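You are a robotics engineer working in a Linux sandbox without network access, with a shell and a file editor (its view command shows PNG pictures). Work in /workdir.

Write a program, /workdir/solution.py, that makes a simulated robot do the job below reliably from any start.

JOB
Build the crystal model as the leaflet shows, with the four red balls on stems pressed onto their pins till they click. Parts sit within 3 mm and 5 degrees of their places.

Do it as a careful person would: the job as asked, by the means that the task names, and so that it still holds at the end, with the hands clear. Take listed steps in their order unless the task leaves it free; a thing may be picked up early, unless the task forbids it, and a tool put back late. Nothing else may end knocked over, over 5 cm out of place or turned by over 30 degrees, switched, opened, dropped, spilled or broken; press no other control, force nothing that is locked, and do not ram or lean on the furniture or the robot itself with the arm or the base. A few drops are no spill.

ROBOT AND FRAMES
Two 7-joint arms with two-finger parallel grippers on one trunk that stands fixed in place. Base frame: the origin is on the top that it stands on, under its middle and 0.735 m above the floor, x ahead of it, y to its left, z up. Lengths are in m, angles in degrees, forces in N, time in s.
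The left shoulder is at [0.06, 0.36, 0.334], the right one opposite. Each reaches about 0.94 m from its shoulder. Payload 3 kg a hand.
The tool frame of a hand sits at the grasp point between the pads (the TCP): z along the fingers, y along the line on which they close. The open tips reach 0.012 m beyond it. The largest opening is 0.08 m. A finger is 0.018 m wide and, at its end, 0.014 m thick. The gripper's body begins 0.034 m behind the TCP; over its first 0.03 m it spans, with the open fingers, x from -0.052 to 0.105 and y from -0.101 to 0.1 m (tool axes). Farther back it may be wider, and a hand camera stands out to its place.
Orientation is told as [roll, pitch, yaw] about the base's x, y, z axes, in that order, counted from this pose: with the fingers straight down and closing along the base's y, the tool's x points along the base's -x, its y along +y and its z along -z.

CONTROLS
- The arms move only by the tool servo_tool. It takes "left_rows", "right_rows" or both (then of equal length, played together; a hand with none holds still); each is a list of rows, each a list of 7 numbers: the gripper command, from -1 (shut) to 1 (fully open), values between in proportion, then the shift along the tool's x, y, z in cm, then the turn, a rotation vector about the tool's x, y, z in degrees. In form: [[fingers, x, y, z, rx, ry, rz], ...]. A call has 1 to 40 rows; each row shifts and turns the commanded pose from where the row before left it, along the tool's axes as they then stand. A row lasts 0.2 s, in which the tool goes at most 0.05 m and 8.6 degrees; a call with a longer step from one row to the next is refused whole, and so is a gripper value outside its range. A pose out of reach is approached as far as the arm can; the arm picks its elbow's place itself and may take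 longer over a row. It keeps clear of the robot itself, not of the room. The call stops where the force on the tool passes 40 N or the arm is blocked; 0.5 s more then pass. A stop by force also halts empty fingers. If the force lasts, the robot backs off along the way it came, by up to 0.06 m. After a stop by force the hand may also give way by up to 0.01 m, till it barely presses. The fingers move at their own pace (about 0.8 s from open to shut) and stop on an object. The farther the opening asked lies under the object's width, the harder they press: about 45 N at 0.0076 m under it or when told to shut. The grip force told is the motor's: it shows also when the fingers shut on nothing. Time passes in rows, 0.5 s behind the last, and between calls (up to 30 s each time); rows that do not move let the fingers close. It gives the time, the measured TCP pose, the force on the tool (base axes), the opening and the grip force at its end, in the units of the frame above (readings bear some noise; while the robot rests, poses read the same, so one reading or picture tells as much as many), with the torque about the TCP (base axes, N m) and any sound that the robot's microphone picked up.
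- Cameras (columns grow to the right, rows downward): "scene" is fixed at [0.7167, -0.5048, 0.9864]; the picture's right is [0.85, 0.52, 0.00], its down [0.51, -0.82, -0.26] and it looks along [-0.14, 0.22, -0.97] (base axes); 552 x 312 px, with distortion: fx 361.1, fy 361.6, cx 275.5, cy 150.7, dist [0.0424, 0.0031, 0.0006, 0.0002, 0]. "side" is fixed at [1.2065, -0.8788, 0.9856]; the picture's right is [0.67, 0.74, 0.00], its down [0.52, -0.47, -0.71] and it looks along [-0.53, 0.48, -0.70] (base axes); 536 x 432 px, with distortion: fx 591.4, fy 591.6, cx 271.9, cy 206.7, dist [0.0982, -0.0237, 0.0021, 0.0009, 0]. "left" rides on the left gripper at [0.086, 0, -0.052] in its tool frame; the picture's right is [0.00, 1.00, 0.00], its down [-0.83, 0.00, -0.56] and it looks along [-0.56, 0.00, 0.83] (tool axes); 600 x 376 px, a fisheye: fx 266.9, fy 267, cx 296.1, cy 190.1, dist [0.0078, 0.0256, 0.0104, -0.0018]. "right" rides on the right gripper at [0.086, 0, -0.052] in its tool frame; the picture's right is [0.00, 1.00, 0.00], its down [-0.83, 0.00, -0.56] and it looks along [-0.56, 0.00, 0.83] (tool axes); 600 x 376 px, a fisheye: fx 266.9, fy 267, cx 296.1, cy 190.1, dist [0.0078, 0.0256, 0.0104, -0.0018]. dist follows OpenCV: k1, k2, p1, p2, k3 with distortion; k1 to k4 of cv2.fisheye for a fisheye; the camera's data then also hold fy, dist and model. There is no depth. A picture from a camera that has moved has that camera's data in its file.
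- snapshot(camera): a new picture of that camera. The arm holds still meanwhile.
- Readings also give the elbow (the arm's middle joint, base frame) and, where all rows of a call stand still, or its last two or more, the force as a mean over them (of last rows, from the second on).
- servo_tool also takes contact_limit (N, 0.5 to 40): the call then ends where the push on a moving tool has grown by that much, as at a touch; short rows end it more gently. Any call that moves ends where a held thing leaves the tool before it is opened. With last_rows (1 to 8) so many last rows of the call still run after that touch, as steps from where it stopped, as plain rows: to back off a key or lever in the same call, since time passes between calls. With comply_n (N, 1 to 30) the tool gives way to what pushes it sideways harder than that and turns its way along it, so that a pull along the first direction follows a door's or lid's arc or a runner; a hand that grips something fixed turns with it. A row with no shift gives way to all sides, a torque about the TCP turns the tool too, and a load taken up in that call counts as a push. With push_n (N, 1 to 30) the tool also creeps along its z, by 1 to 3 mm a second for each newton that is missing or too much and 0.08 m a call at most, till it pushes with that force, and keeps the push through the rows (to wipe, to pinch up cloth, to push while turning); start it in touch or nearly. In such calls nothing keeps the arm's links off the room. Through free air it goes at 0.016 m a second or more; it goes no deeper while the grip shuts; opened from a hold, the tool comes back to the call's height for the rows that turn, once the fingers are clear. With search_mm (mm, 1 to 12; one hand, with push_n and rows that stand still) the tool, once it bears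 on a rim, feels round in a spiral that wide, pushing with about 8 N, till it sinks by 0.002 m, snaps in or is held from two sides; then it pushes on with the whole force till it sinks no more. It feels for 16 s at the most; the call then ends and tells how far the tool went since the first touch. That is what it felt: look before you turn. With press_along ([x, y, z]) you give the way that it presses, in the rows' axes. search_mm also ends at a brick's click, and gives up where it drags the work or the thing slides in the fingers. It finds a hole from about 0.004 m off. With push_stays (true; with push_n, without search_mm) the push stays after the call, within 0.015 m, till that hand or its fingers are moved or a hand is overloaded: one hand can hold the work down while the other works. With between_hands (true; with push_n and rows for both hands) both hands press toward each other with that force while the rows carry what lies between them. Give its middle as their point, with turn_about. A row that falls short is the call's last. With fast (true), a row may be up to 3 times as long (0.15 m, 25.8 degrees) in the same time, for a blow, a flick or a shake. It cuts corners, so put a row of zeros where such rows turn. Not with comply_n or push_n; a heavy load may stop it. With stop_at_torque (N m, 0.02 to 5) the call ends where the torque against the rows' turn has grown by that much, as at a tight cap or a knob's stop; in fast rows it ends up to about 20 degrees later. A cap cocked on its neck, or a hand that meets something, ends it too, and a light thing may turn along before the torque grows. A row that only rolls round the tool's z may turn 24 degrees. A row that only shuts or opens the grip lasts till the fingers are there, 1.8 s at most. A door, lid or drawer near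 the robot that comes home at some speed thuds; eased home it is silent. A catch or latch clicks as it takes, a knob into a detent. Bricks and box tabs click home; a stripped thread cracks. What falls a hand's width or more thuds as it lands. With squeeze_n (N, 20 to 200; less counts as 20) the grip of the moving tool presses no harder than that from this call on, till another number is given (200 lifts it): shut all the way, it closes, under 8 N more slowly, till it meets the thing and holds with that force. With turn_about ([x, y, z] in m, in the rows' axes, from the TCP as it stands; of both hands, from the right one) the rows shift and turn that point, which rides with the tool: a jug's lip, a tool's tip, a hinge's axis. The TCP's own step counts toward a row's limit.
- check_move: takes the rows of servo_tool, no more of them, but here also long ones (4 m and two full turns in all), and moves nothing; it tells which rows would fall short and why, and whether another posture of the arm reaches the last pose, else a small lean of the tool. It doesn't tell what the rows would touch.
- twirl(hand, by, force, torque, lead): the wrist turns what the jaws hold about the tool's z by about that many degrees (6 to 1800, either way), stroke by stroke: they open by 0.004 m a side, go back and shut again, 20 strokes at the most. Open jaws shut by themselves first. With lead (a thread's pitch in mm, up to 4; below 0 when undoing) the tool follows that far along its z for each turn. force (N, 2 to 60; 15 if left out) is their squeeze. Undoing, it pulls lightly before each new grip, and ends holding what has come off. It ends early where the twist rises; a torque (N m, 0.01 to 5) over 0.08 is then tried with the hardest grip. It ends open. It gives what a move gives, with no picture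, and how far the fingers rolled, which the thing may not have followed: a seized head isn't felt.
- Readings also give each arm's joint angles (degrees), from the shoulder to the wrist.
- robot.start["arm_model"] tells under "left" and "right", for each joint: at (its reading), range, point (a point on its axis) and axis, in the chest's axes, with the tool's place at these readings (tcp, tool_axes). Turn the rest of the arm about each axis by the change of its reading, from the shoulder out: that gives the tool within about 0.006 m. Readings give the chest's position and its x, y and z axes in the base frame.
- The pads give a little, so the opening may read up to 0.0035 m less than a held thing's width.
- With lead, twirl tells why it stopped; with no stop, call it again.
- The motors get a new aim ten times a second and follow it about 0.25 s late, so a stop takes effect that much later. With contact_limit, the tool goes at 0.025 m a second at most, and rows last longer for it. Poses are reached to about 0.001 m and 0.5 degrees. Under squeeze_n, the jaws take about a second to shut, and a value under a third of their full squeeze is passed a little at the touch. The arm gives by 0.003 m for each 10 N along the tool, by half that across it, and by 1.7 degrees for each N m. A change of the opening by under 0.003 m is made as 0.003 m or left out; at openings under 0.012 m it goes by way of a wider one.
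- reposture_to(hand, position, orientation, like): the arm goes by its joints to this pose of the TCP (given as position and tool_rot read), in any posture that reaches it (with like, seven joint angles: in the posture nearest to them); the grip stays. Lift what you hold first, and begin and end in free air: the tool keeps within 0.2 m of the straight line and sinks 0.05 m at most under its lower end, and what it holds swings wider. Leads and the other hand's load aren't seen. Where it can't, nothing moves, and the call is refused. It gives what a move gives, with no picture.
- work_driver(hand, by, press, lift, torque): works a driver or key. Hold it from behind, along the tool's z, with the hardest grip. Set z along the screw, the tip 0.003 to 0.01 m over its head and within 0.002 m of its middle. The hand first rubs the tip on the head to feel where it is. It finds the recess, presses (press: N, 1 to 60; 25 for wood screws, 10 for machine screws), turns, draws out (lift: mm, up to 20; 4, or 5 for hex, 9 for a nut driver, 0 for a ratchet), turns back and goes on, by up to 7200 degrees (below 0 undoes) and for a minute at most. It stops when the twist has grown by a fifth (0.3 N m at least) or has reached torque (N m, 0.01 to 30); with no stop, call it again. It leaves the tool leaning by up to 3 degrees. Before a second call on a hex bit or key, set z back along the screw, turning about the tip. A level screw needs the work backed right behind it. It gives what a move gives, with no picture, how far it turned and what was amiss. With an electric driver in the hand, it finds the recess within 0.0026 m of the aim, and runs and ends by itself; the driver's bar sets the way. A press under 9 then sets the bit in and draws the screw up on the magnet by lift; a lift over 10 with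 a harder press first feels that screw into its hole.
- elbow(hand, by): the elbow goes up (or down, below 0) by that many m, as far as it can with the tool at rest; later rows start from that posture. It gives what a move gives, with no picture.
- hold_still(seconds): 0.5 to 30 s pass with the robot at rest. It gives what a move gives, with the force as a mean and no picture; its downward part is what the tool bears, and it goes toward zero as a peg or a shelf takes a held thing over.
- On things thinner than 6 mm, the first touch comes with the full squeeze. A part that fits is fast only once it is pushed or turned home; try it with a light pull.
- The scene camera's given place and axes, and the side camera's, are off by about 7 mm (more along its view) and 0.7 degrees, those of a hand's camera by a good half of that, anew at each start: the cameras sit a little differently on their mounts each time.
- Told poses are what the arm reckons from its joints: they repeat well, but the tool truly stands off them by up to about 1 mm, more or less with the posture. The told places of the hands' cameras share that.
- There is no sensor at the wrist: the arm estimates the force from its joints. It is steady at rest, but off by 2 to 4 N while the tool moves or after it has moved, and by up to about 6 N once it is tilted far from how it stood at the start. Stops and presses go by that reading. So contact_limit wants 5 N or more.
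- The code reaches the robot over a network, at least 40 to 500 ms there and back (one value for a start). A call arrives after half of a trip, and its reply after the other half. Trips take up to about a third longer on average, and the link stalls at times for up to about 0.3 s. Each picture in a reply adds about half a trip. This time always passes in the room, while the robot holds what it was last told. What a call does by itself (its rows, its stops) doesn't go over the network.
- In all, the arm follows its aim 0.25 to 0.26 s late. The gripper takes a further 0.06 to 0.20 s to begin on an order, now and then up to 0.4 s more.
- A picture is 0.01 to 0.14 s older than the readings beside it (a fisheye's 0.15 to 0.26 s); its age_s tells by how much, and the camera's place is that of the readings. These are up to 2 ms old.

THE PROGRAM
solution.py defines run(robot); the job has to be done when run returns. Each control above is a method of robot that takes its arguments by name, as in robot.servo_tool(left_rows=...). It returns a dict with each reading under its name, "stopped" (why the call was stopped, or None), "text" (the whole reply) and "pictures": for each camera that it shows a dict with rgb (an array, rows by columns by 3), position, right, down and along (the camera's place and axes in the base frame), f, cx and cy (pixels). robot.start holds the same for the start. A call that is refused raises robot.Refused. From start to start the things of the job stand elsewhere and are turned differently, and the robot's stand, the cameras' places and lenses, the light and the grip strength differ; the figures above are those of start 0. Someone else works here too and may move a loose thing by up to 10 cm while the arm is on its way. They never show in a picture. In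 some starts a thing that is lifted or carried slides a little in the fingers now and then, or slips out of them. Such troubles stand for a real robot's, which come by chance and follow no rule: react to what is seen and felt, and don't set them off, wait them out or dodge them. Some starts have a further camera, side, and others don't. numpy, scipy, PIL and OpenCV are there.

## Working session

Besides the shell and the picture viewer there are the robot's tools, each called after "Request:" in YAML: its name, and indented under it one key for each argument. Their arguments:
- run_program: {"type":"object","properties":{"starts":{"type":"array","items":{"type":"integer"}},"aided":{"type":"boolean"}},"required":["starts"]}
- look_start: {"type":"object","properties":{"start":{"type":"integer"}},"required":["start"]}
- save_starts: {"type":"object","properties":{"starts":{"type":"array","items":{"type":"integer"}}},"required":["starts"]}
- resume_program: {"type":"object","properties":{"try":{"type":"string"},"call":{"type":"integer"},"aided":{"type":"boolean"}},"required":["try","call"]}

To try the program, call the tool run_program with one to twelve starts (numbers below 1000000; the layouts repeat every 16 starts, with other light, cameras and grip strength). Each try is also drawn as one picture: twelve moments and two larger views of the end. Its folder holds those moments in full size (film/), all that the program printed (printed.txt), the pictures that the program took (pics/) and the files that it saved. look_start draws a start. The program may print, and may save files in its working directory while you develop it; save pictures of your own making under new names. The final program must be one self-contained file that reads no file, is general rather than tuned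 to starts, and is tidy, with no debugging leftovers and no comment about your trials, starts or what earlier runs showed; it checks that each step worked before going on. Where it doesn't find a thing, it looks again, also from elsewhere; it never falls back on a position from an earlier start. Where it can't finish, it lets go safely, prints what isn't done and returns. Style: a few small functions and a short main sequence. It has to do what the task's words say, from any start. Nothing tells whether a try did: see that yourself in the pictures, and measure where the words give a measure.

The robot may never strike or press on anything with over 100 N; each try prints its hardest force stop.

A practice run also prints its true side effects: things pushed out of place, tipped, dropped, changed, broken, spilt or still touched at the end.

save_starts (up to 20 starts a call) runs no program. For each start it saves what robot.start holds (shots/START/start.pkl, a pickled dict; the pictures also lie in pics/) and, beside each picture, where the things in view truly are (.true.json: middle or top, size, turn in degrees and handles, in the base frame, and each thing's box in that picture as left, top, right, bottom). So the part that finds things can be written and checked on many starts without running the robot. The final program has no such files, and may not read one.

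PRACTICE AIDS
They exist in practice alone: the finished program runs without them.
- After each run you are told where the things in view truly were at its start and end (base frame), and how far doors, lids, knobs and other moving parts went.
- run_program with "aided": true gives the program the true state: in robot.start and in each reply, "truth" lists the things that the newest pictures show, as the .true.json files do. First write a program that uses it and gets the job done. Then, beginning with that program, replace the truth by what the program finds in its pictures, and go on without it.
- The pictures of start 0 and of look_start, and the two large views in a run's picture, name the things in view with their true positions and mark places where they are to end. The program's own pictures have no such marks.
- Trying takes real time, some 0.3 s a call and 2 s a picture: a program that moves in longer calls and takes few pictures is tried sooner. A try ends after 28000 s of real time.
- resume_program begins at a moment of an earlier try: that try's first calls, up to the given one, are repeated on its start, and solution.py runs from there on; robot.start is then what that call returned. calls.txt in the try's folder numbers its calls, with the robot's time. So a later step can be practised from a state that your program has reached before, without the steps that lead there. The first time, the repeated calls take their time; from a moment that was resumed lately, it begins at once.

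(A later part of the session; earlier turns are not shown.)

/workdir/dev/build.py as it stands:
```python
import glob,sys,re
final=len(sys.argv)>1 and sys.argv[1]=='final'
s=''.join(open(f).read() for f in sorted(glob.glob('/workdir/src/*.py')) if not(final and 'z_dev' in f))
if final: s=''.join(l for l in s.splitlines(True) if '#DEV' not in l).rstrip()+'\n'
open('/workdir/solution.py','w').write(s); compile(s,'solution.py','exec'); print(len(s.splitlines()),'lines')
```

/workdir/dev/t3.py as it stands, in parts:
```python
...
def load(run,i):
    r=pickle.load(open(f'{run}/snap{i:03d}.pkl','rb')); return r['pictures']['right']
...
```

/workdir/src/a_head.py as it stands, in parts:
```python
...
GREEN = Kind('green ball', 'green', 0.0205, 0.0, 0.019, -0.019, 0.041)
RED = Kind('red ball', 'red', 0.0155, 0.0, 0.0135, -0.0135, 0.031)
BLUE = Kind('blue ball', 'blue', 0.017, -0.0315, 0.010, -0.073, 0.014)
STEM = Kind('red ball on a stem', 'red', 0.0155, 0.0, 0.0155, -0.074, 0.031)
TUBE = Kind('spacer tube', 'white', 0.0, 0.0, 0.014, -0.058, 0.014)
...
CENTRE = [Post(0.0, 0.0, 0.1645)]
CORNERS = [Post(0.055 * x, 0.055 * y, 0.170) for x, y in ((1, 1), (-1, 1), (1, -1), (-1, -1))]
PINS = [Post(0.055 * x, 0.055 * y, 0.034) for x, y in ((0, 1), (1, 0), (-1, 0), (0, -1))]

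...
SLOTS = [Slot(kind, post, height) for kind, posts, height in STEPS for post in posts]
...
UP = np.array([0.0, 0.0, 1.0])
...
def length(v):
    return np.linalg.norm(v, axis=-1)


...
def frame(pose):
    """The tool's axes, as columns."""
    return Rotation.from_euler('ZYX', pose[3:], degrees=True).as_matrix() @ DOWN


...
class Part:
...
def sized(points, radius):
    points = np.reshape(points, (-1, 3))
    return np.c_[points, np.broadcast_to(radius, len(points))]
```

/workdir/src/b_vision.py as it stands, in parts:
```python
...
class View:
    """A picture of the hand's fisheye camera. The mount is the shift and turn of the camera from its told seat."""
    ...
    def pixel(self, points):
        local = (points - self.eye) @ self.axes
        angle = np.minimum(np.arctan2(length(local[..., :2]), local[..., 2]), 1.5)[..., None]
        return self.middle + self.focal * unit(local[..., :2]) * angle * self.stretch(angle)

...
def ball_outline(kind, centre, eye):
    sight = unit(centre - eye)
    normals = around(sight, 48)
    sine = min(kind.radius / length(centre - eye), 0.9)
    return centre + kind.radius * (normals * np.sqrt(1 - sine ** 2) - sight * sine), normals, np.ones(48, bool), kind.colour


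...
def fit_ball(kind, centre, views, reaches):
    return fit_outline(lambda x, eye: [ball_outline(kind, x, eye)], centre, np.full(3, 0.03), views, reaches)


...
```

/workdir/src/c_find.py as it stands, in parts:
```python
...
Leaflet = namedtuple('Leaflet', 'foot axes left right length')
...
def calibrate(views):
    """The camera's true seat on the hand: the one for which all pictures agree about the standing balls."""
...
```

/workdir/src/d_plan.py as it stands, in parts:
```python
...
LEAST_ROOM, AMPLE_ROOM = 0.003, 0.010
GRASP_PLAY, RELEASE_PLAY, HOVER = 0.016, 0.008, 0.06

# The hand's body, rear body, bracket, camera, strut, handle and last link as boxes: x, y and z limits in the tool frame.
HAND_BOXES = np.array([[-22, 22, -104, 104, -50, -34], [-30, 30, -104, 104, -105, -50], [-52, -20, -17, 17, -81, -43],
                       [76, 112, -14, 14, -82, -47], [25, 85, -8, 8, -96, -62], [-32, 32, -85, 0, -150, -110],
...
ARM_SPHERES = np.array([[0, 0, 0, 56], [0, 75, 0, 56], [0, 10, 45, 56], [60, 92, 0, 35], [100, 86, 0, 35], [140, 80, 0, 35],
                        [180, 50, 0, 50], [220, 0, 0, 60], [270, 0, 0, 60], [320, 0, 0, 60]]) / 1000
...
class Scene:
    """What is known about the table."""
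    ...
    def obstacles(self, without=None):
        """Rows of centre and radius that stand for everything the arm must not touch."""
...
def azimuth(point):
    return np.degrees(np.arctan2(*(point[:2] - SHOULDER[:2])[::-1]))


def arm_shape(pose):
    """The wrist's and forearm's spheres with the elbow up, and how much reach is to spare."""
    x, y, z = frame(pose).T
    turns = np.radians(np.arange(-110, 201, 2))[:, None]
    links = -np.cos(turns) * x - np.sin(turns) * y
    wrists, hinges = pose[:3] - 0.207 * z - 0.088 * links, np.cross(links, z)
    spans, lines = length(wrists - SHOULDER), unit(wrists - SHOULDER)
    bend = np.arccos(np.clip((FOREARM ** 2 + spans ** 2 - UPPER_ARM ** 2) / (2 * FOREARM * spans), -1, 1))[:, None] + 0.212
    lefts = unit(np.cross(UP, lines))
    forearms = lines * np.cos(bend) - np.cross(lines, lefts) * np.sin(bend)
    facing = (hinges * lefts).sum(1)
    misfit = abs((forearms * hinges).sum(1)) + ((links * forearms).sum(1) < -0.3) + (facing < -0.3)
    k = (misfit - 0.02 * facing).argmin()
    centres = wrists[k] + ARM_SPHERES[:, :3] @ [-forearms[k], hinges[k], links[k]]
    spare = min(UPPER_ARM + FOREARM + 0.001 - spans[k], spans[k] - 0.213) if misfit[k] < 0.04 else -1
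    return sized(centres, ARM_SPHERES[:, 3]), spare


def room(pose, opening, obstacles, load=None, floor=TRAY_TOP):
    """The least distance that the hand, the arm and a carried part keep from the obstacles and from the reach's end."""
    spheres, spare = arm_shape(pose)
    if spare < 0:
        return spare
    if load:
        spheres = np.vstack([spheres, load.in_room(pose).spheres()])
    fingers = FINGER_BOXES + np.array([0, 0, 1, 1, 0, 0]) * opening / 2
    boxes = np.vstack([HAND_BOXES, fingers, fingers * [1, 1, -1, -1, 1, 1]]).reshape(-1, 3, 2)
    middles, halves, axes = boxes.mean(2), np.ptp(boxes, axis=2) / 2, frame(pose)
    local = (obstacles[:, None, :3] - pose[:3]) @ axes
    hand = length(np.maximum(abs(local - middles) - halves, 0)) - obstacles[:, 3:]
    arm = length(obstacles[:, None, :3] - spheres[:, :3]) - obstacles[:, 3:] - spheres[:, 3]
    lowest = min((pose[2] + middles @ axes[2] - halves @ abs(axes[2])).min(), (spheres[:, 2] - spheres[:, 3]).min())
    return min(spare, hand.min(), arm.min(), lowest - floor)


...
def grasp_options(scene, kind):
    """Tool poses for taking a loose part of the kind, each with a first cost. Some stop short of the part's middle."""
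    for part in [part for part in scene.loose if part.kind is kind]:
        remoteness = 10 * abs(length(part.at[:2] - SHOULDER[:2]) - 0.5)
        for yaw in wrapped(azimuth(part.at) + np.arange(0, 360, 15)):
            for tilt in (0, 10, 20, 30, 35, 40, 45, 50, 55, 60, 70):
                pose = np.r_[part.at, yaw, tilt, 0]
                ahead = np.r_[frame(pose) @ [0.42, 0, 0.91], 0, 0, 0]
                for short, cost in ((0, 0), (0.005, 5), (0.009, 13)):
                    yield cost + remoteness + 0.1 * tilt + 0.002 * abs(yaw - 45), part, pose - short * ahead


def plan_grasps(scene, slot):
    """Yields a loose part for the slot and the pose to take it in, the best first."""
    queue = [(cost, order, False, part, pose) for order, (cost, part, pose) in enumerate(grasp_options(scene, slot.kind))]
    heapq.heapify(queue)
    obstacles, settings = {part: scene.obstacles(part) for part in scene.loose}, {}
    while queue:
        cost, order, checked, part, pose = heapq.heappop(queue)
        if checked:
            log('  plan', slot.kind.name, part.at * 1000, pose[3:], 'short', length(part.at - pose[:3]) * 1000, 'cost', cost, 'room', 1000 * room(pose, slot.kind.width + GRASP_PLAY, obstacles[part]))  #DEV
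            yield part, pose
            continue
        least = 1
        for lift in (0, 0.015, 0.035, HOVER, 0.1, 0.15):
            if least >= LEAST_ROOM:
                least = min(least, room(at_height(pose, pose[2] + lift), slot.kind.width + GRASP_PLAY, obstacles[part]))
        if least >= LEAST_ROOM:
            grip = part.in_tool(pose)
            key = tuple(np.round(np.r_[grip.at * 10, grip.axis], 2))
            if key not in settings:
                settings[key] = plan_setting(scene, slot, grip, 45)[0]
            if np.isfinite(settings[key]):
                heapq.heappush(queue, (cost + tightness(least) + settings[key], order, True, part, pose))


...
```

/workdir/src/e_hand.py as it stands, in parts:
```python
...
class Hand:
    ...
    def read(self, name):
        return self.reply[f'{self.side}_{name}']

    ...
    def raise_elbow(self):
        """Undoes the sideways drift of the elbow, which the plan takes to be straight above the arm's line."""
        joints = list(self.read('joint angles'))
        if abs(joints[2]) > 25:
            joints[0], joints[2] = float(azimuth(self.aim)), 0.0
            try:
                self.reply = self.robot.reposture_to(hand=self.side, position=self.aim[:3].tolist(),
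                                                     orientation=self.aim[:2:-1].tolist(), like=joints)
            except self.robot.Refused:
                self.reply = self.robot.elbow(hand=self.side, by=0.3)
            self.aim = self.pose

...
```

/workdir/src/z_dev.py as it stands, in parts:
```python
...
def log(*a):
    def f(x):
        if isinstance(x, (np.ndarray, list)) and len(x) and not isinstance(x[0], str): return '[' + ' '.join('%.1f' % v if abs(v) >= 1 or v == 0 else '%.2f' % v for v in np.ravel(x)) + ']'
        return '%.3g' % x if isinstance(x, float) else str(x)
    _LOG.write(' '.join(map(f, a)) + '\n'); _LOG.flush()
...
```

```bash
cd /workdir && python3 - <<'E'
import re
p='src/d_plan.py'; s=open(p).read()
s=s.replace("""            for tilt in (0, 10, 20, 30, 35, 40, 45, 50, 55, 60, 70):
                pose = np.r_[part.at, yaw, tilt, 0]
                ahead = np.r_[frame(pose) @ [0.42, 0, 0.91], 0, 0, 0]
                for short, cost in ((0, 0), (0.005, 5), (0.009, 13)):
                    yield cost + remoteness + 0.1 * tilt + 0.002 * abs(yaw - 45), part, pose - short * ahead
""","""            for tilt, roll in TILTS + (ROLLS if kind is STEM else []):
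                pose = np.r_[part.at, yaw, tilt, roll]
                ahead = np.r_[frame(pose) @ [0.42, 0, 0.91], 0, 0, 0]
                awkwardness = remoteness + 0.1 * tilt + 0.2 * abs(roll) + 0.002 * abs(yaw - 45)
                for short, cost in ((0, 0), (0.003, 2), (0.006, 6), (0.009, 13)):
                    yield awkwardness + cost, part, pose - short * ahead
""")
s=s.replace("""GRASP_PLAY, RELEASE_PLAY, HOVER = 0.016, 0.008, 0.06
""","""GRASP_PLAY, RELEASE_PLAY, HOVER = 0.016, 0.008, 0.06
TILTS = [(tilt, 0) for tilt in (0, 10, 20, 30, 35, 40, 45, 50, 55, 60, 70)]
ROLLS = [(0, roll) for roll in (-30, -20, -15, -10, 10, 15, 20, 30)]
""")
s=s.replace("lowest - floor)","lowest - floor + 0.003)")
s=s.replace("    return min(spare, hand.min()","    global PARTS; PARTS = np.array([spare, hand.min(), arm.min(), lowest - floor]) * 1000, np.unravel_index(hand.argmin(), hand.shape)[1], obstacles[hand.min(1).argmin()] * 1000  #DEV\n    return min(spare, hand.min()")
s=s.replace("GRASP_PLAY, obstacles[part]))  #DEV","GRASP_PLAY, obstacles[part]), PARTS[0])  #DEV")
open(p,'w').write(s)
p='src/a_head.py'; s=open(p).read()
s=s.replace("((0, 1), (1, 0), (-1, 0), (0, -1))]","((0, 1), (-1, 0), (1, 0), (0, -1))]")
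open(p,'w').write(s)
E
python3 dev/t3.py 5 2 15 2>&1 | grep -E "plan|set|NONE|====|^1" | paste -sd' ' | sed 's/  plan/\n/g; s/ \+/ /g' | cut -c1-190
```

```text
===== 5 
 red ball [728.2 -218.5 21.5] [42.0 0.0 0.0] short 3.01 cost 8.05 room 7.23 [115.5 10.7 12.4 4.2] set 2.97 15 136 h 0.21 t 2.74 
 green ball [712.6 -361.8 27.0] [44.8 0.0 0.0] short 0 cost 4.71 room 10 [147.0 15.7 10.2 7.0] set 3.18 45 147 h 0.21 t 3.08 
 green ball [720.4 -290.3 27.0] [51.0 0.0 0.0] short 0 cost 4.83 room 10 [135.7 10.2 13.3 7.0] set 3.2 45 147 h 0.21 t 3.12 
 green ball [784.4 -369.8 27.0] [44.2 0.0 0.0] short 0 cost 5.43 room 10 [76.1 16.3 56.5 7.0] set 3.18 45 147 h 0.21 t 2.65 
 green ball [792.0 -298.1 27.0] [49.8 0.0 0.0] short 0 cost 5.54 room 10 [66.1 11.3 61.7 7.0] set 3.2 45 147 h 0.21 t 2.56 
 blue ball [265.2 -359.4 81.0] [30.2 30.0 0.0] short 0 cost 7.52 room 11.8 [13.7 11.8 82.8 57.6] set 1.48 -0.023 152 h 0.27 t 0.74 
 red ball on a stem [359.1 -277.9 82.0] [45.4 0.0 0.0] short 0 cost 4.65 room 13.7 [13.7 20.3 96.2 62.0] set 2.7 45 96 h 0.21 t 1.06 
 red ball on a stem [295.7 -278.9 82.0] [-71.0 0.0 -15.0] short 0 cost 12.9 room 6.64 [6.8 6.6 91.7 52.4] set 3.53 135 96 h 0.21 t 3.66 
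 red ball on a stem [232.5 -279.8 82.0] [39.9 50.0 0.0] short 0 cost 10.2 room 18.1 [81.0 18.1 127.3 58.6] set 2.12 -0.023 96 h 0.27 t 1.4 
 red ball on a stem [169.2 -280.8 82.0] [50.9 50.0 0.0] short 0 cost 11.2 room 16.4 [27.1 16.4 103.9 58.6] set 2.52 -90 96 h 0.21 t 0.665 
 spacer tube [363.6 -357.7 66.0] [45.4 10.0 0.0] short 0 cost 4.47 room 16.6 [39.9 16.6 99.1 44.4] set 1.51 45 147 h 0.25 t 1.41 
 spacer tube [314.5 -358.5 66.0] [45.3 20.0 0.0] short 0 cost 5.97 room 22.7 [22.7 42.5 82.3 43.3] set 1.51 45 147 h 0.25 t 1.24 
 spacer tube [216.5 -360.0 66.0] [0.01 40.0 0.0] short 0 cost 8.97 room 11.6 [15.3 11.6 96.3 42.4] set 1.21 -0.023 137 h 0.25 t 1.26 
 spacer tube [167.4 -360.8 66.0] [-0.42 70.0 0.0] short 9.02 cost 30.4 room 4.27 [90.5 4.3 90.1 23.1] set 0.998 -90 118 h 0.25 t 0.74 
 red ball [800.1 -226.2 21.5] [40.2 0.0 0.0] short 3.01 cost 5.76 room 7.23 [47.3 10.7 58.3 4.2] set 0.0189 45 151 h 0.21 t 1.22 
 green ball [855.9 -377.5 27.0] [118.7 10.0 0.0] short 0 cost 4.5 room 8.45 [20.4 10.4 76.5 5.4] set 0.00495 120 151 h 0.21 t 0.888 
 green ball [863.7 -305.8 27.0] [123.9 10.0 0.0] short 0 cost 4.6 room 8.45 [11.1 16.9 69.2 5.4] set 0.0155 120 151 h 0.21 t 0.577 
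 green ball [927.6 -385.4 27.0] [208.3 45.0 0.0] short 0 cost 10.7 room 6.44 [11.8 9.3 87.2 3.4] set 0.0666 225 151 h 0.21 t 1.03 
 green ball [935.1 -313.6 27.0] [168.0 35.0 0.0] short 0 cost 9.72 room 6.43 [6.7 12.9 14.0 3.4] set 0.132 135 151 h 0.21 t 1.44 ===== 2 19 12.2591233253479 
 red ball [717.6 -191.7 21.5] [44.4 0.0 0.0] short 3.01 cost 8 room 7.23 [119.7 10.6 15.1 4.2] set 2.98 14.9 136 h 0.21 t 2.36 
 green ball [715.7 -336.0 27.0] [47.1 0.0 0.0] short 0 cost 4.75 room 10 [143.5 13.3 17.8 7.0] set 3.19 44.9 147 h 0.21 t 3.09 
 green ball [716.7 -264.0 27.0] [38.3 0.0 0.0] short 0 cost 4.83 room 10 [136.1 13.5 10.4 7.0] set 3.21 44.9 147 h 0.21 t 3 
 green ball [787.8 -337.0 27.0] [46.8 0.0 0.0] short 0 cost 5.47 room 10 [72.4 19.1 60.0 7.0] set 3.19 44.9 147 h 0.21 t 2.47 
 green ball [788.7 -264.8 27.0] [52.4 0.0 0.0] short 0 cost 5.54 room 10 [65.8 13.5 50.2 7.0] set 3.21 59.9 147 h 0.21 t 2.28 
 blue ball [277.1 -311.3 81.0] [42.6 30.0 0.0] short 0 cost 7.32 room 12.1 [30.8 12.1 94.7 57.6] set 1.53 -0.117 152 h 0.27 t 0.783 
 red ball on a stem [334.1 -200.4 82.0] [45.2 0.0 0.0] short 0 cost 4.53 room 20.6 [20.6 28.1 102.2 62.0] set 2.7 44.9 96 h 0.27 t 1.01 
 red ball on a stem [276.3 -225.5 82.0] [-43.1 0.0 -15.0] short 0 cost 8.84 room 9.65 [10.9 9.6 89.4 52.4] set 3.41 135 96 h 0.21 t 2.21 
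 red ball on a stem [216.4 -249.6 82.0] [35.2 50.0 0.0] short 0 cost 10.2 room 11.8 [84.9 11.8 136.1 58.6] set 2.1 -0.117 96 h 0.27 t 1.48 
 red ball on a stem [158.3 -274.5 82.0] [41.0 50.0 0.0] short 0 cost 11.2 room 17.8 [24.9 17.8 105.8 58.6] set 2.48 -90.1 96 h 0.21 t 0.61 
 spacer tube [367.4 -272.7 66.0] [45.9 0.0 0.0] short 0 cost 3.32 room 26.5 [26.5 27.8 105.6 46.0] set 1.51 44.9 147 h 0.25 t 1.05 
 spacer tube [322.9 -292.0 66.0] [14.5 10.0 0.0] short 0 cost 5.41 room 13.2 [13.2 50.1 94.9 44.4] set 1.51 14.9 147 h 0.25 t 1.65 
 spacer tube [231.9 -330.2 66.0] [9.8 35.0 0.0] short 0 cost 8.55 room 13.3 [13.3 17.9 95.2 42.4] set 1.4 -0.117 142 h 0.25 t 1.47 
 spacer tube [186.8 -349.1 66.0] [4.9 55.0 0.0] short 0 cost 10.5 room 14.2 [45.1 14.2 116.8 40.1] set 1.02 -90.1 118 h 0.25 t 0.698 
 red ball [789.8 -192.5 21.5] [57.9 0.0 0.0] short 3.01 cost 5.74 room 7.23 [50.8 10.9 53.9 4.2] set 0.00781 59.9 151 h 0.21 t 1.1 
 green ball [860.0 -337.8 27.0] [121.6 10.0 0.0] short 0 cost 4.54 room 8.45 [16.2 9.6 82.7 5.4] set 0.00683 120 151 h 0.21 t 0.632 
 green ball [861.0 -265.6 27.0] [126.7 10.0 0.0] short 0 cost 4.62 room 8.45 [10.1 15.6 60.7 5.4] set 0.0273 120 151 h 0.21 t 0.585 
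 green ball [932.2 -338.5 27.0] [211.4 45.0 0.0] short 0 cost 10.8 room 6.44 [8.4 8.5 69.0 3.4] set 0.0539 225 151 h 0.21 t 1.03 
 green ball [933.4 -266.4 27.0] [186.1 35.0 0.0] short 0 cost 9.78 room 6.43 [7.6 13.0 18.5 3.4] set 0.155 225 151 h 0.21 t 1.5 ===== 15 19 12.226670503616333 
 red ball [725.6 -227.5 21.5] [41.3 0.0 0.0] short 3.01 cost 8.01 room 7.23 [119.8 10.7 9.2 4.2] set 2.97 15.2 136 h 0.21 t 2.59 
 green ball [733.8 -299.1 27.0] [50.2 0.0 0.0] short 0 cost 4.96 room 10 [123.4 13.5 18.9 7.0] set 3.2 45.2 147 h 0.21 t 2.95 
 green ball [742.4 -371.3 27.0] [44.0 0.0 0.0] short 0 cost 5.01 room 10 [117.6 26.8 24.6 7.0] set 3.18 45.2 147 h 0.21 t 2.75 
 green ball [805.4 -291.0 27.0] [50.3 0.0 0.0] short 0 cost 5.68 room 10 [52.2 13.5 71.0 7.0] set 3.2 45.2 147 h 0.21 t 2.22 
 green ball [813.9 -362.8 27.0] [44.8 0.0 0.0] short 0 cost 5.72 room 10 [47.0 26.3 79.9 7.0] set 3.18 45.2 147 h 0.21 t 2.14 
 blue ball [301.9 -367.7 81.0] [28.2 20.0 0.0] short 0 cost 5.82 room 12.6 [13.2 12.6 82.9 58.3] set 1.17 0.167 142 h 0.27 t 0.809 
 red ball on a stem [401.1 -292.4 82.0] [41.2 0.0 0.0] short 0 cost 4.23 room 20.5 [50.6 20.5 120.9 62.0] set 2.72 45.2 96 h 0.21 t 0.999 
 red ball on a stem [337.7 -289.2 82.0] [59.3 0.0 10.0] short 0 cost 6.93 room 10.2 [19.2 10.2 100.1 55.5] set 2.82 45.2 96 h 0.21 t 1.88 
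 red ball on a stem [274.4 -285.9 82.0] [49.1 50.0 0.0] short 0 cost 9.88 room 10.5 [107.7 10.5 106.9 58.6] set 2.16 0.167 96 h 0.27 t 1.91 
 red ball on a stem [211.2 -282.6 82.0] [42.1 50.0 0.0] short 0 cost 10.8 room 40.3 [61.1 40.3 127.3 58.6] set 2.49 -89.8 96 h 0.21 t 0.957 
 spacer tube [400.5 -372.8 66.0] [42.9 0.0 0.0] short 0 cost 3.11 room 17.3 [47.1 17.3 120.7 46.0] set 1.52 45.2 147 h 0.25 t 0.961 
 spacer tube [351.4 -370.2 66.0] [43.0 10.0 0.0] short 0 cost 4.6 room 28.1 [28.1 41.4 90.7 44.4] set 1.52 45.2 147 h 0.25 t 1.02 
 spacer tube [253.0 -365.2 66.0] [28.4 35.0 0.0] short 0 cost 7.96 room 19.9 [23.4 19.9 91.6 42.4] set 1.43 45.2 142 h 0.25 t 1.46 
 spacer tube [204.0 -362.8 66.0] [43.9 50.0 0.0] short 0 cost 9.74 room 13.8 [23.4 13.8 81.0 42.6] set 1.17 -89.8 118 h 0.25 t 0.925 
 red ball [797.1 -219.2 21.5] [40.8 0.0 0.0] short 3.01 cost 5.74 room 7.23 [49.0 10.7 55.4 4.2] set 0.0174 45.2 151 h 0.21 t 1.24 
 green ball [877.1 -282.8 27.0] [155.4 10.0 0.0] short 0 cost 5.06 room 8.01 [8.0 11.0 68.6 5.4] set 0.0209 150 151 h 0.21 t 0.55 
 green ball [885.7 -354.5 27.0] [180.4 10.0 0.0] short 0 cost 5.63 room 7.38 [7.4 20.5 81.3 5.4] set 0.000851 180 151 h 0.21 t 0.842 
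 green ball [948.6 -274.3 27.0] [185.5 40.0 0.0] short 9.02 cost 25.9 room 4.58 [7.3 4.6 12.7 7.2] set 0.129 210 152 h 0.23 t 0.835 NONE Slot(kind=Kind(name='green ball', colour='green', rad
```

```bash
cd /workdir && python3 - <<'E'
p='src/a_head.py'; s=open(p).read()
s=s.replace("((1, 1), (-1, 1), (1, -1), (-1, -1))]","((-1, 1), (1, 1), (-1, -1), (1, -1))]")
open(p,'w').write(s)
p='src/d_plan.py'; s=open(p).read()
s=s.replace('''    """The wrist's and forearm's spheres with the elbow up, and how much reach is to spare."""''','''    """With the elbow up: the wrist's and forearm's spheres, the reach to spare, and the angles of joints 1, 3, 5, 7."""''')
s=s.replace("    return sized(centres, ARM_SPHERES[:, 3]), spare\n","""    twist = np.arctan2(np.cross(lefts[k], hinges[k]) @ forearms[k], facing[k])
    return sized(centres, ARM_SPHERES[:, 3]), spare, [azimuth(wrists[k]), 0, *np.degrees([twist, -turns[k, 0]])]
""")
s=s.replace("spheres, spare = arm_shape(pose)","spheres, spare, _ = arm_shape(pose)")
open(p,'w').write(s)
p='src/e_hand.py'; s=open(p).read()
s=s.replace("""        joints = list(self.read('joint angles'))
        if abs(joints[2]) > 25:
            joints[0], joints[2] = float(azimuth(self.aim)), 0.0
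            try:""","""        joints = np.array(self.read('joint angles'))
        if abs(joints[2]) > 10:
            joints[::2] = arm_shape(self.aim)[2]
            try:""").replace("like=joints)","like=joints.tolist())")
open(p,'w').write(s)
E
cat > dev/t4.py <<'E'
import sys; sys.argv=['',]
exec(open('/workdir/dev/t3.py').read())
P,L,pp=pickle.load(open('scene15.pkl','rb')); K={k.name:k for k in(GREEN,RED,BLUE,STEM,TUBE)}
parts=[Part(K[n],a,UP) for n,a in pp]; far=max(parts,key=lambda p:p.at[0])
sc=Scene(P,Leaflet(*L),[far],SLOTS[:-1],[np.r_[p.at[:2],0.016] for p in parts if p is not far]); ob=sc.obstacles(far)
print(far.at)
for dy in (-15,-8,0,8,15):
  for tilt in (35,40,45,50):
    pose=np.r_[far.at,180+azimuth(far.at)+dy,tilt,0]; pose[:3]-=0.009*frame(pose)@[0.42,0,0.91]
    r=room(pose,0.057,ob); log(dy,tilt,r*1000,*(PARTS if r>0 or arm_shape(pose)[1]>0 else ()),np.array(arm_shape(pose)[2]))
E
python3 dev/t4.py
```

```text
[ 0.95732909 -0.34643482  0.027     ]
-15 35 -4.76 [1.6 0.0 -17.4 -152.0]
-15 40 -14.1 [0.16 14.5 -14.1 7.2] 2 [885.7 -354.5 16.0 4.0] [1.2 0.0 -24.1 -146.0]
-15 45 -33.7 [2.5 10.0 -33.7 6.6] 2 [885.7 -354.5 16.0 4.0] [0.25 0.0 -35.0 -136.0]
-15 50 -15 [1.9 6.6 -15.0 6.0] 2 [885.7 -354.5 16.0 4.0] [-0.89 0.0 -50.2 -122.0]
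-8 35 -2.87 [1.1 0.0 -10.3 -164.0]
-8 40 -4.68 [2.0 11.4 -4.7 7.2] 2 [885.7 -354.5 16.0 4.0] [0.76 0.0 -14.8 -160.0]
-8 45 -26.7 [4.1 5.6 -26.7 6.6] 2 [885.7 -354.5 16.0 4.0] [-0.12 0.0 -23.5 -152.0]
-8 50 -24.3 [3.3 0.59 -24.3 6.0] 2 [885.7 -354.5 16.0 4.0] [-1.4 0.0 -36.5 -140.0]
0 35 -2.08 [0.87 0.0 0.00 -180.0]
0 40 2.83 [2.8 10.9 8.8 7.2] 2 [885.7 -354.5 16.0 4.0] [0.87 0.0 0.00 -180.0]
0 45 0.381 [5.4 4.7 0.38 6.6] 2 [885.7 -354.5 16.0 4.0] [0.87 0.0 0.00 -180.0]
0 50 -12.5 [5.7 -0.69 -12.5 6.0] 2 [885.7 -354.5 16.0 4.0] [0.87 0.0 0.00 -180.0]
8 35 -2.87 [0.60 0.0 10.3 -196.0]
8 40 1.98 [2.0 10.8 19.0 7.2] 2 [885.7 -354.5 16.0 4.0] [0.98 0.0 14.8 -200.0]
8 45 -1000 [0.88 0.0 15.1 -200.0]
8 50 -1000 [0.79 0.0 15.2 -200.0]
15 35 -1000 [-0.86 0.0 10.1 -200.0]
15 40 -1000 [-1.1 0.0 10.6 -200.0]
15 45 -1000 [-1.3 0.0 10.3 -200.0]
15 50 -1000 [3.5 0.0 62.1 110.0]
```

```bash
cd /workdir && sed -i 's/(0, 10, 20, 30, 35, 40, 45, 50, 55, 60, 70)/(0, 10, 20, 30, 35, 39, 42, 45, 50, 55, 60, 70)/; s/FOREARM + 0.001 - spans/FOREARM + 0.002 - spans/' src/d_plan.py && python3 dev/build.py
```

```text
941 lines
```

Request:
run_program:
  starts: [0,15]

```text
start 0: the program ran to its end; ended at 169 s after 100 calls; force stops 0; side effects: cm low1 is still touched; picture: runs/008_start0/film.png
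truly, at the start (base frame, m): strontium ball middle [0.689, -0.318, 0.027], turned 2.0 degrees; spacer tube middle [0.209, -0.271, 0.044], turned 5.0 degrees; strontium ball middle [0.686, -0.246, 0.027], turned 2.0 degrees; strontium ball middle [0.761, -0.315, 0.027], turned 2.0 degrees; spacer tube middle [0.258, -0.267, 0.044], turned 5.0 degrees; strontium ball middle [0.758, -0.243, 0.027], turned 2.0 degrees; strontium ball middle [0.833, -0.312, 0.027], turned 2.0 degrees; spacer tube middle [0.356, -0.258, 0.044], turned 5.0 degrees; strontium ball middle [0.83, -0.24, 0.027], turned 2.0 degrees; strontium ball middle [0.904, -0.31, 0.027], turned 2.0 degrees; spacer tube middle [0.404, -0.254, 0.044], turned 5.0 degrees; strontium ball middle [0.902, -0.238, 0.027], turned 2.0 degrees; oxygen ball middle [0.683, -0.174, 0.022], turned 2.0 degrees; oxygen ball middle [0.755, -0.171, 0.022], turned 2.0 degrees; titanium ball middle [0.307, -0.262, 0.049], turned 5.0 degrees; oxygen stem middle [0.205, -0.191, 0.053], turned 95.0 degrees
truly, at the end (base frame, m): strontium ball middle [0.495, -0.185, 0.041], turned -4.0 degrees; spacer tube middle [0.209, -0.271, 0.044], turned 5.0 degrees; strontium ball middle [0.605, -0.184, 0.041], turned 11.0 degrees; strontium ball middle [0.497, -0.293, 0.203], turned -2.0 degrees; spacer tube middle [0.258, -0.267, 0.044], turned 5.0 degrees; strontium ball middle [0.758, -0.243, 0.027], turned 2.0 degrees; strontium ball middle [0.832, -0.312, 0.027], turned 2.0 degrees; spacer tube middle [0.356, -0.258, 0.044], turned 5.0 degrees; strontium ball middle [0.83, -0.24, 0.027], turned 2.0 degrees; strontium ball middle [0.904, -0.31, 0.027], turned 2.0 degrees; spacer tube middle [0.404, -0.254, 0.044], turned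 5.0 degrees; strontium ball middle [0.902, -0.238, 0.027], turned 2.0 degrees; oxygen ball middle [0.683, -0.174, 0.022], turned 2.0 degrees; oxygen ball middle [0.55, -0.239, 0.041], turned 32.0 degrees; titanium ball middle [0.307, -0.262, 0.049], turned 5.0 degrees; oxygen stem middle [0.205, -0.191, 0.053], turned 95.0 degrees
the green ball did not go on its post
Not done: the green ball did not go on its post

start 15: the program ran to its end; ended at 87 s after 52 calls; force stops 0; side effects: cm under is still touched; picture: runs/008_start15/film.png
truly, at the start (base frame, m): strontium ball middle [0.741, -0.37, 0.027], turned 6.0 degrees; spacer tube middle [0.205, -0.361, 0.044], turned -3.0 degrees; strontium ball middle [0.733, -0.298, 0.027], turned 6.0 degrees; strontium ball middle [0.813, -0.362, 0.027], turned 6.0 degrees; spacer tube middle [0.254, -0.364, 0.044], turned -3.0 degrees; strontium ball middle [0.805, -0.29, 0.027], turned 6.0 degrees; strontium ball middle [0.884, -0.354, 0.027], turned 6.0 degrees; spacer tube middle [0.352, -0.369, 0.044], turned -3.0 degrees; strontium ball middle [0.876, -0.283, 0.027], turned 6.0 degrees; strontium ball middle [0.956, -0.346, 0.027], turned 6.0 degrees; spacer tube middle [0.401, -0.372, 0.044], turned -3.0 degrees; strontium ball middle [0.948, -0.275, 0.027], turned 6.0 degrees; oxygen ball middle [0.725, -0.227, 0.022], turned 6.0 degrees; oxygen ball middle [0.797, -0.219, 0.022], turned 6.0 degrees; titanium ball middle [0.303, -0.366, 0.049], turned -3.0 degrees; oxygen stem middle [0.212, -0.282, 0.053], turned 87.0 degrees
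truly, at the end (base frame, m): strontium ball middle [0.741, -0.37, 0.027], turned 6.0 degrees; spacer tube middle [0.205, -0.361, 0.044], turned -3.0 degrees; strontium ball middle [0.733, -0.298, 0.027], turned 6.0 degrees; strontium ball middle [0.813, -0.362, 0.027], turned 6.0 degrees; spacer tube middle [0.254, -0.364, 0.044], turned -3.0 degrees; strontium ball middle [0.805, -0.29, 0.027], turned 6.0 degrees; strontium ball middle [0.884, -0.354, 0.027], turned 6.0 degrees; spacer tube middle [0.352, -0.369, 0.044], turned -3.0 degrees; strontium ball middle [0.876, -0.283, 0.027], turned 6.0 degrees; strontium ball middle [0.956, -0.346, 0.027], turned 6.0 degrees; spacer tube middle [0.401, -0.372, 0.044], turned -3.0 degrees; strontium ball middle [0.948, -0.275, 0.027], turned 6.0 degrees; oxygen ball middle [0.552, -0.24, 0.197], turned -20.0 degrees; oxygen ball middle [0.797, -0.219, 0.022], turned 6.0 degrees; titanium ball middle [0.303, -0.366, 0.049], turned -3.0 degrees; oxygen stem middle [0.212, -0.282, 0.053], turned 87.0 degrees
the red ball did not go on its post
Not done: the red ball did not go on its post
```

```bash
cd /workdir; grep -v '#' runs/008_start0/log.txt | cut -c1-200 | head -90
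```

```text
calib 94 14 [-0.54 2.3 0.53] [-0.09 0.39 0.13] 0.472
plate [550.2 -239.7] 0.112 0.849
leaflet 457 [0.58 -0.10 0.0] [0.03 -0.87 0.50] -0.198 0.19 0.276
   tube [210.0 -270.0 80.0] [1.5] 0.519
   tube [259.0 -266.0 80.0] [1.7] 0.672
   tube [356.0 -258.0 80.0] [2.4] 0.818
   tube [405.0 -254.0 80.0] [2.9] 0.822
   green ball [760.9 -314.6 26.7]
   green ball [830.3 -239.9 26.8]
   green ball [833.0 -311.9 26.8]
   green ball [758.1 -242.7 26.8]
   green ball [902.4 -237.0 26.8]
   green ball [686.2 -245.4 26.8]
   green ball [688.8 -317.5 26.7]
   green ball [905.1 -309.2 26.7]
   green ball [680.1 178.7 -62.3]
   red ball [331.2 -179.5 82.1]
   red ball [394.3 -174.2 82.1]
   red ball [268.0 -184.9 82.1]
   red ball [683.6 -173.3 21.2]
   red ball [755.8 -170.4 21.0]
   red ball [204.6 -190.1 81.9]
   blue ball [306.6 -262.1 50.2]
== 0 red ball Post(x=0.0, y=0.0, tip=0.1645) t 30.2
  plan red ball [755.8 -170.4 21.5] [45.2 0.0 0.0] short 3.01 cost 8.42 room 7.23 [78.9 10.7 33.3 4.2]
    hover [-0.89 0.63 0.01] share 0.672 q [17.4 48.5 -2.7 82.7 2.6 48.9 -31.2]
    shut [1.2 0.31 3.2] [-1.1 1.2 0.90]
    grip [3.4 0.97 1.3] axis [-0.17 -0.02 -0.00] share 0.844 gap 30.2
  setting 3.13 75.1 0.141
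    grip [2.8 1.0 1.5] axis [-0.71 -0.14 -0.00] share 0.859 gap 30.2
    plate [-1.1 0.14] -0.146 share 0.928
    miss [-0.14 0.16 0.84] [0.31 0.36 -0.38]
    down to 142 of 142 [-0.40 0.20 -0.10]
    grip [2.7 0.81 1.6] axis [-0.05 0.01 -0.00] share 0.734 gap 30.2
    move [550.6 -237.3 143.7] [75.2 0.23 -0.89] miss [-0.03 -0.23 -0.37] [-0.31 -0.03 -0.01] None thud [-0.30 0.20 0.0] [14.3 10.7 -0.20 136.9 -1.1 31.7 -59.9]
== 1 green ball Post(x=-0.055, y=0.055, tip=0.17) t 73
  plan green ball [688.8 -317.5 27.0] [33.9 0.0 0.0] short 0 cost 4.56 room 9.42 [170.1 9.4 13.1 7.0]
    hover [-0.19 0.65 0.01] share 0.625 q [9.4 34.0 -5.7 109.1 5.6 37.2 -33.6]
    shut [-0.38 0.08 0.69] [-0.60 0.0 1.6]
    grip [0.56 0.98 -0.26] axis [0.42 0.15 0.00] share 0.547 gap 39.3
  setting 3.2 30 0.147
    grip [0.57 1.1 -0.68] axis [0.26 -0.10 -0.00] share 0.531 gap 39.3
    plate [0.54 0.79] 0.0484 share 0.609
    miss [1.5 1.6 -1.2] [-0.13 0.15 0.18]
    down to 148 of 147 [-1.5 -0.10 0.50]
    grip [0.50 0.97 -0.62] axis [-0.18 -0.04 -0.00] share 0.562 gap 39.3
    move [495.5 -184.4 147.3] [30.0 0.02 0.69] miss [-0.16 0.12 -0.00] [0.07 -0.02 0.21] None thud [-1.4 -0.20 0.80] [20.4 5.6 1.4 143.3 1.4 31.3 -9.5]
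== 2 green ball Post(x=0.055, y=0.055, tip=0.17) t 101
  plan green ball [686.2 -245.4 27.0] [-19.6 0.0 0.0] short 0 cost 4.74 room 9.37 [163.8 9.4 9.6 7.0]
    hover [0.09 0.09 0.02] share 0.75 q [15.3 35.0 -5.2 107.3 4.9 38.4 26.9]
    shut [-0.65 0.43 -0.22] [-0.30 0.70 0.30]
    grip [0.76 1.1 -0.97] axis [0.26 0.02 0.00] share 0.484 gap 39.8
  setting 3.2 -15 0.147
    grip [0.70 0.87 -1.4] axis [0.16 -0.27 -0.00] share 0.547 gap 39.8
    plate [0.33 0.66] -0.0983 share 0.92
    miss [1.3 0.87 -0.41] [-0.19 0.65 0.12]
    down to 148 of 147 [-4.9 -1.2 0.90]
    grip [0.35 0.81 -0.91] axis [0.28 -0.03 0.00] share 0.5 gap 39.8
    move [605.4 -184.1 146.5] [-14.9 0.47 0.41] miss [0.62 0.36 -0.34] [0.04 0.03 -0.01] None thud [-1.8 0.20 -0.40] [20.3 19.7 -2.5 122.1 2.4 38.4 30.9]
== 3 green ball Post(x=-0.055, y=-0.055, tip=0.17) t 128
  plan green ball [760.9 -314.6 27.0] [48.7 0.0 0.0] short 0 cost 5.21 room 10 [98.9 19.9 39.3 7.0]
    hover [-0.32 0.73 0.01] share 0.625 q [5.1 44.6 -1.6 89.2 1.6 46.2 -45.6]
    shut [-0.00 0.13 0.19] [-1.1 0.80 1.4]
    grip [1.2 0.89 -0.66] axis [0.07 -0.00 -0.00] share 0.578 gap 40
  setting 3.2 44.9 0.147
    grip [1.2 0.78 -0.94] axis [0.21 -0.13 -0.00] share 0.609 gap 40
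    plate [0.70 0.13] 0.0429 share 0.508
    miss [0.42 -1.1 0.06] [0.12 0.34 0.18]
    move [497.0 -292.6 147.1] [44.9 0.14 0.28] miss [-0.22 0.64 41.9] [-0.12 0.16 -0.08] stopped in row 5 (right hand): the force on the tool changed by as much as was asked; the commanded pose now li
    down to 190 of 147 [-0.10 0.70 0.10]
    grip [1.8 1.0 -0.90] axis [0.26 -0.25 -0.00] share 0.641 gap 40
    plate [-0.60 -0.12] 0.0578 share 0.523
    miss [0.11 0.39 0.47] [0.12 0.09 0.35]
    move [497.0 -292.6 147.1] [44.9 0.39 0.55] miss [0.29 -0.19 41.5] [-0.12 -0.29 0.15] stopped in row 5 (right hand): the force on the tool changed by as much as was asked; the commanded pose now li
    down to 190 of 147 [-0.30 0.90 0.40]
    grip [1.4 1.0 -0.72] axis [-0.17 -0.00 -0.00] share 0.578 gap 40
    plate [-0.06 0.05] 0.0415 share 0.531
    miss [0.45 -0.44 0.37] [0.12 -0.31 0.08]
    move [496.7 -292.8 147.3] [44.9 0.39 0.38] miss [-0.55 -0.66 39.4] [0.38 -0.09 -0.18] stopped in row 6 (right hand): the force on the tool changed by as much as was asked; the commanded pose now l
    down to 187 of 147 [-0.20 0.50 -0.60]
    grip [1.5 0.98 -1.0] axis [-0.20 0.01 -0.00] share 0.594 gap 40
    plate [0.03 -0.10] -0.0531 share 0.531
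    miss [-0.51 -1.2 -0.74] [0.12 -0.12 -0.42]
    move [496.8 -292.8 147.0] [44.9 0.38 0.18] miss [-0.29 -0.70 39.4] [-0.22 0.42 0.02] stopped in row 6 (right hand): the force on the tool changed by as much as was asked; the commanded pose now li
    down to 187 of 147 [-1.5 -1.4 0.10]
real time 233 cpu 26.7
```

```bash
cd /workdir && grep '#' runs/008_start0/log.txt | tr -s ' \n' ' '; echo; grep -v '#' runs/008_start15/log.txt | cut -c1-130 | grep -v -E "^   [a-z]" | head -22; grep -m1 "commanded pose now" runs/008_start0/log.txt | cut -c90-500
```

```text
 #1 hover #2 grip #3 grip #4 grip #5 hover #6 grip #7 grip #8 grip #9 hover #10 grip #11 grip #12 grip #13 hover #14 grip #15 grip #16 grip #17 grip #18 grip 
calib 93 14 [0.37 0.32 -3.5] [0.25 0.23 -0.11] 0.548
plate [549.4 -240.6] -0.0305 0.894
leaflet 454 [0.64 -0.10 -0.00] [-0.01 -0.87 0.50] -0.182 0.205 0.271
== 0 red ball Post(x=0.0, y=0.0, tip=0.1645) t 29.6
  plan red ball [724.7 -227.2 21.5] [41.3 0.0 0.0] short 3.01 cost 8 room 7.23 [121.6 10.7 9.2 4.2]
    hover [-0.06 -0.02 0.00] share 0.641 q [5.6 41.3 6.4 96.3 -6.5 42.6 -26.0]
    shut [0.94 0.63 2.9] [-0.40 0.0 0.70]
    grip [2.5 0.56 1.6] axis [0.09 -0.05 0.00] share 0.766 gap 30.2
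  setting 3.12 15 0.141
    grip [3.1 0.18 1.2] axis [0.11 -0.12 0.00] share 0.781 gap 30.2
    plate [-0.48 0.41] 0.0692 share 0.914
    miss [-0.12 1.0 -0.69] [-0.03 0.06 -0.19]
    move [552.0 -239.6 143.7] [15.0 0.26 0.11] miss [-0.58 -0.10 34.9] [0.03 -0.06 0.19] stopped in row 7 (right hand): the force 
    down to 177 of 142 [-0.40 -0.30 0.90]
    grip [3.0 0.23 1.6] axis [0.05 -0.33 -0.00] share 0.875 gap 30.2
    plate [-0.20 -0.10] -0.00368 share 0.945
    miss [-0.65 0.04 0.28] [-0.03 -0.01 0.26]
    move [551.7 -239.8 144.1] [15.0 0.59 0.16] miss [0.25 0.26 34.4] [0.03 0.01 -0.26] stopped in row 6 (right hand): the force on
    down to 177 of 142 [-0.30 0.0 -0.50]
    grip [3.2 0.26 1.4] axis [-0.07 -0.26 -0.00] share 0.859 gap 30.2
    plate [-0.04 -0.01] 0.00234 share 0.93
    miss [0.05 0.45 -0.35] [-0.03 0.25 0.19]
stopped in row 5 (right hand): the force on the tool changed by as much as was asked; the commanded pose now lies on the row's line, as far along as the tool got None [-0.10 0.70 0.10] [7.7 -4.1 1.1 147.4 0.10 37.0 -36.1]
```

View /workdir/runs/008_start0/o015.jpg

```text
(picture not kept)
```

```bash
cd /workdir && ls runs/008_start0/pics/*right.png | tr '\n' ' ' | sed 's|runs/008_start0/pics/||g'; echo; cat runs/008_start0/pics/000_right.json | tr -d ' \n'; echo; sed -n 25,34p runs/008_start0/calls.txt | cut -c1-150
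cat > dev/lib.py <<'E'
import pickle,sys,time,os,glob,json
os.chdir('/workdir/tmp')
exec(''.join(open(f).read() for f in sorted(glob.glob('/workdir/src/*.py'))))
_LOG=sys.stdout
np.set_printoptions(suppress=True,linewidth=200)
def pic(f):
    j=json.load(open(f[:-4]+'.json')); j={k:(np.array(v) if isinstance(v,list) else v) for k,v in j.items()}
    j['rgb']=cv2.imread(f)[...,::-1].copy(); return j
def pics(run): return [pic(f) for f in sorted(glob.glob(f'/workdir/runs/{run}/pics/*_right.png'),key=lambda f:int(f.split('/')[-1].split('_')[0]))][1:]
def calibrated(run):
    P=pics(run); f=f'cal_{run}.pkl'
    if not os.path.exists(f): pickle.dump(calibrate([View(p,np.zeros(6)) for p in P[:10]]),open(f,'wb'))
    m=pickle.load(open(f,'rb')); return [View(p,m) for p in P],m
def crop(view,outline,centre,half,scale,name):
    c=np.round(view.pixel(centre)).astype(int); x0,y0=max(c[0]-half,0),max(c[1]-half,0)
    im=cv2.resize(view.picture['rgb'][y0:y0+2*half,x0:x0+2*half,::-1],None,fx=scale,fy=scale,interpolation=cv2.INTER_CUBIC)
    for pts,_,seen,_ in outline:
        for p in view.pixel(pts)[seen]: cv2.circle(im,tuple(np.round(((p-[x0,y0]+0.5)*scale-0.5)*8).astype(int).tolist()),8,(255,0,255),-1,cv2.LINE_AA,3)
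    if name: cv2.imwrite(name,im)
    return im
E
```

```text
000_right.png 005_right.png 007_right.png 010_right.png 012_right.png 014_right.png 017_right.png 019_right.png 022_right.png 024_right.png 026_right.png 032_right.png 040_right.png 043_right.png 046_right.png 053_right.png 060_right.png 063_right.png 067_right.png 073_right.png 080_right.png 083_right.png 086_right.png 093_right.png 100_right.png 102_right.png 107_right.png 111_right.png 116_right.png 
{"position":[0.3567,-0.5193,0.3915],"right":[-0.0012,1.0,0.0002],"down":[0.8272,0.0009,0.5619],"along":[0.5619,0.0008,-0.8272],"f":266.9,"cx":296.1,"cy":190.1,"fy":267.0,"dist":[0.0078,0.0256,0.0104,-0.0018],"model":"fisheye","age_s":0.177}
25 51.3 s check_move
26 53.5 s servo_tool
27 53.5 s snapshot
28 54.9 s servo_tool
29 57.3 s servo_tool
30 58.9 s servo_tool
31 61.1 s servo_tool
32 62.3 s servo_tool
33 62.4 s snapshot
34 66.4 s servo_tool
```

```bash
cd /workdir && cat > dev/t5.py <<'E'
exec(open('/workdir/dev/lib.py').read())
V,m=calibrated('008_start0')
def radial(view,kind,c,gam,mode):
    view.light=255*(view.rgb/255)**gam
    k=kind._replace(colour=mode or kind.colour)
    cc,share=fit_ball(k,c,[view],(6,3,2)); return cc,share
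for kind,i0,c in ((RED,10,[0.755,-0.170,0.0215]),(GREEN,14,[0.6887,-0.317,0.027]),(GREEN,18,[0.6862,-0.2454,0.027])):
    c=np.array(c)
    for gam in (1,1.4,2.2):
      for mode in (None,'white'):
        out=[]
        for v in (V[1],V[2],V[i0]):
            cc,sh=radial(v,kind,c,gam,mode); d=length(cc-v.eye); dt=d*(c[2]-v.eye[2])/(cc[2]-v.eye[2])
            out.append('%3.0fmm r%.2f'%(dt*1000,1000*kind.radius*dt/d))
        for v in V[i0+1:i0+4]:
            loc=v.told@[0,0.0424,0.0912]+v.picture['position']
            cc,sh=radial(v,kind,loc,gam,mode); out.append('d%.1f(%.2f)'%(1000*length(cc-v.eye),sh))
        print(kind.name,gam,mode,*out)
ims=[]
for kind,i in ((RED,11),(RED,12),(GREEN,15),(GREEN,16)):
    v=V[i]; cc,_=radial(v,kind,v.told@[0,0.0424,0.0912]+v.picture['position'],1.4,None); ims.append(crop(v,[ball_outline(kind,cc,v.eye)],cc,66,4,None))
cv2.imwrite('m.png',np.vstack([np.hstack(ims[:2]),np.hstack(ims[2:])]))
E
python3 dev/t5.py
```

```text
calib 94 14 [-0.54 2.3 0.53] [-0.09 0.39 0.13] 0.472
red ball 1 None 383mm r14.80 394mm r14.71 142mm r15.60 d98.2(0.88) d98.4(0.81) d98.6(0.83)
red ball 1 white 382mm r15.23 393mm r15.33 142mm r15.55 d98.0(0.85) d97.8(0.79) d97.9(0.85)
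red ball 1.4 None 383mm r15.22 394mm r15.03 142mm r15.86 d96.9(0.94) d97.4(0.96) d97.5(0.90)
red ball 1.4 white 382mm r15.47 393mm r15.61 142mm r15.65 d97.5(0.92) d97.4(0.85) d101.1(0.35)
red ball 2.2 None 382mm r16.30 395mm r13.72 142mm r16.14 d96.5(0.52) d99.7(0.56) d99.6(0.65)
red ball 2.2 white 382mm r15.82 393mm r16.05 142mm r15.88 d96.9(0.90) d100.8(0.25) d98.8(0.33)
green ball 1 None 329mm r20.06 333mm r20.01 141mm r20.73 d98.6(0.56) d98.1(0.56) d98.3(0.65)
green ball 1 white 329mm r20.17 333mm r20.09 141mm r20.49 d97.6(0.79) d98.4(0.83) d98.4(0.73)
green ball 1.4 None 329mm r20.48 333mm r20.30 141mm r20.90 d98.3(0.60) d98.0(0.58) d98.4(0.67)
green ball 1.4 white 329mm r20.39 333mm r20.29 141mm r20.58 d97.6(0.79) d98.1(0.92) d98.1(0.79)
green ball 2.2 None 329mm r21.09 333mm r20.88 141mm r21.08 d97.7(0.56) d97.9(0.50) d97.2(0.60)
green ball 2.2 white 329mm r20.75 333mm r20.69 141mm r21.00 d97.4(0.79) d97.6(0.85) d97.6(0.73)
green ball 1 None 325mm r20.02 344mm r20.01 141mm r20.66 d98.3(0.48) d98.2(0.50) d98.6(0.54)
green ball 1 white 325mm r20.25 344mm r20.17 141mm r20.56 d98.7(0.67) d98.7(0.92) d98.7(0.85)
green ball 1.4 None 325mm r20.34 344mm r20.28 140mm r20.83 d98.4(0.50) d98.0(0.56) d98.6(0.58)
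green ball 1.4 white 325mm r20.47 344mm r20.39 141mm r20.64 d98.4(0.73) d98.5(0.90) d98.4(0.88)
green ball 2.2 None 325mm r21.10 344mm r20.93 140mm r21.03 d98.2(0.50) d97.0(0.44) d97.7(0.54)
green ball 2.2 white 325mm r20.84 344mm r20.82 140mm r20.81 d97.9(0.85) d98.0(0.92) d97.8(0.83)
```

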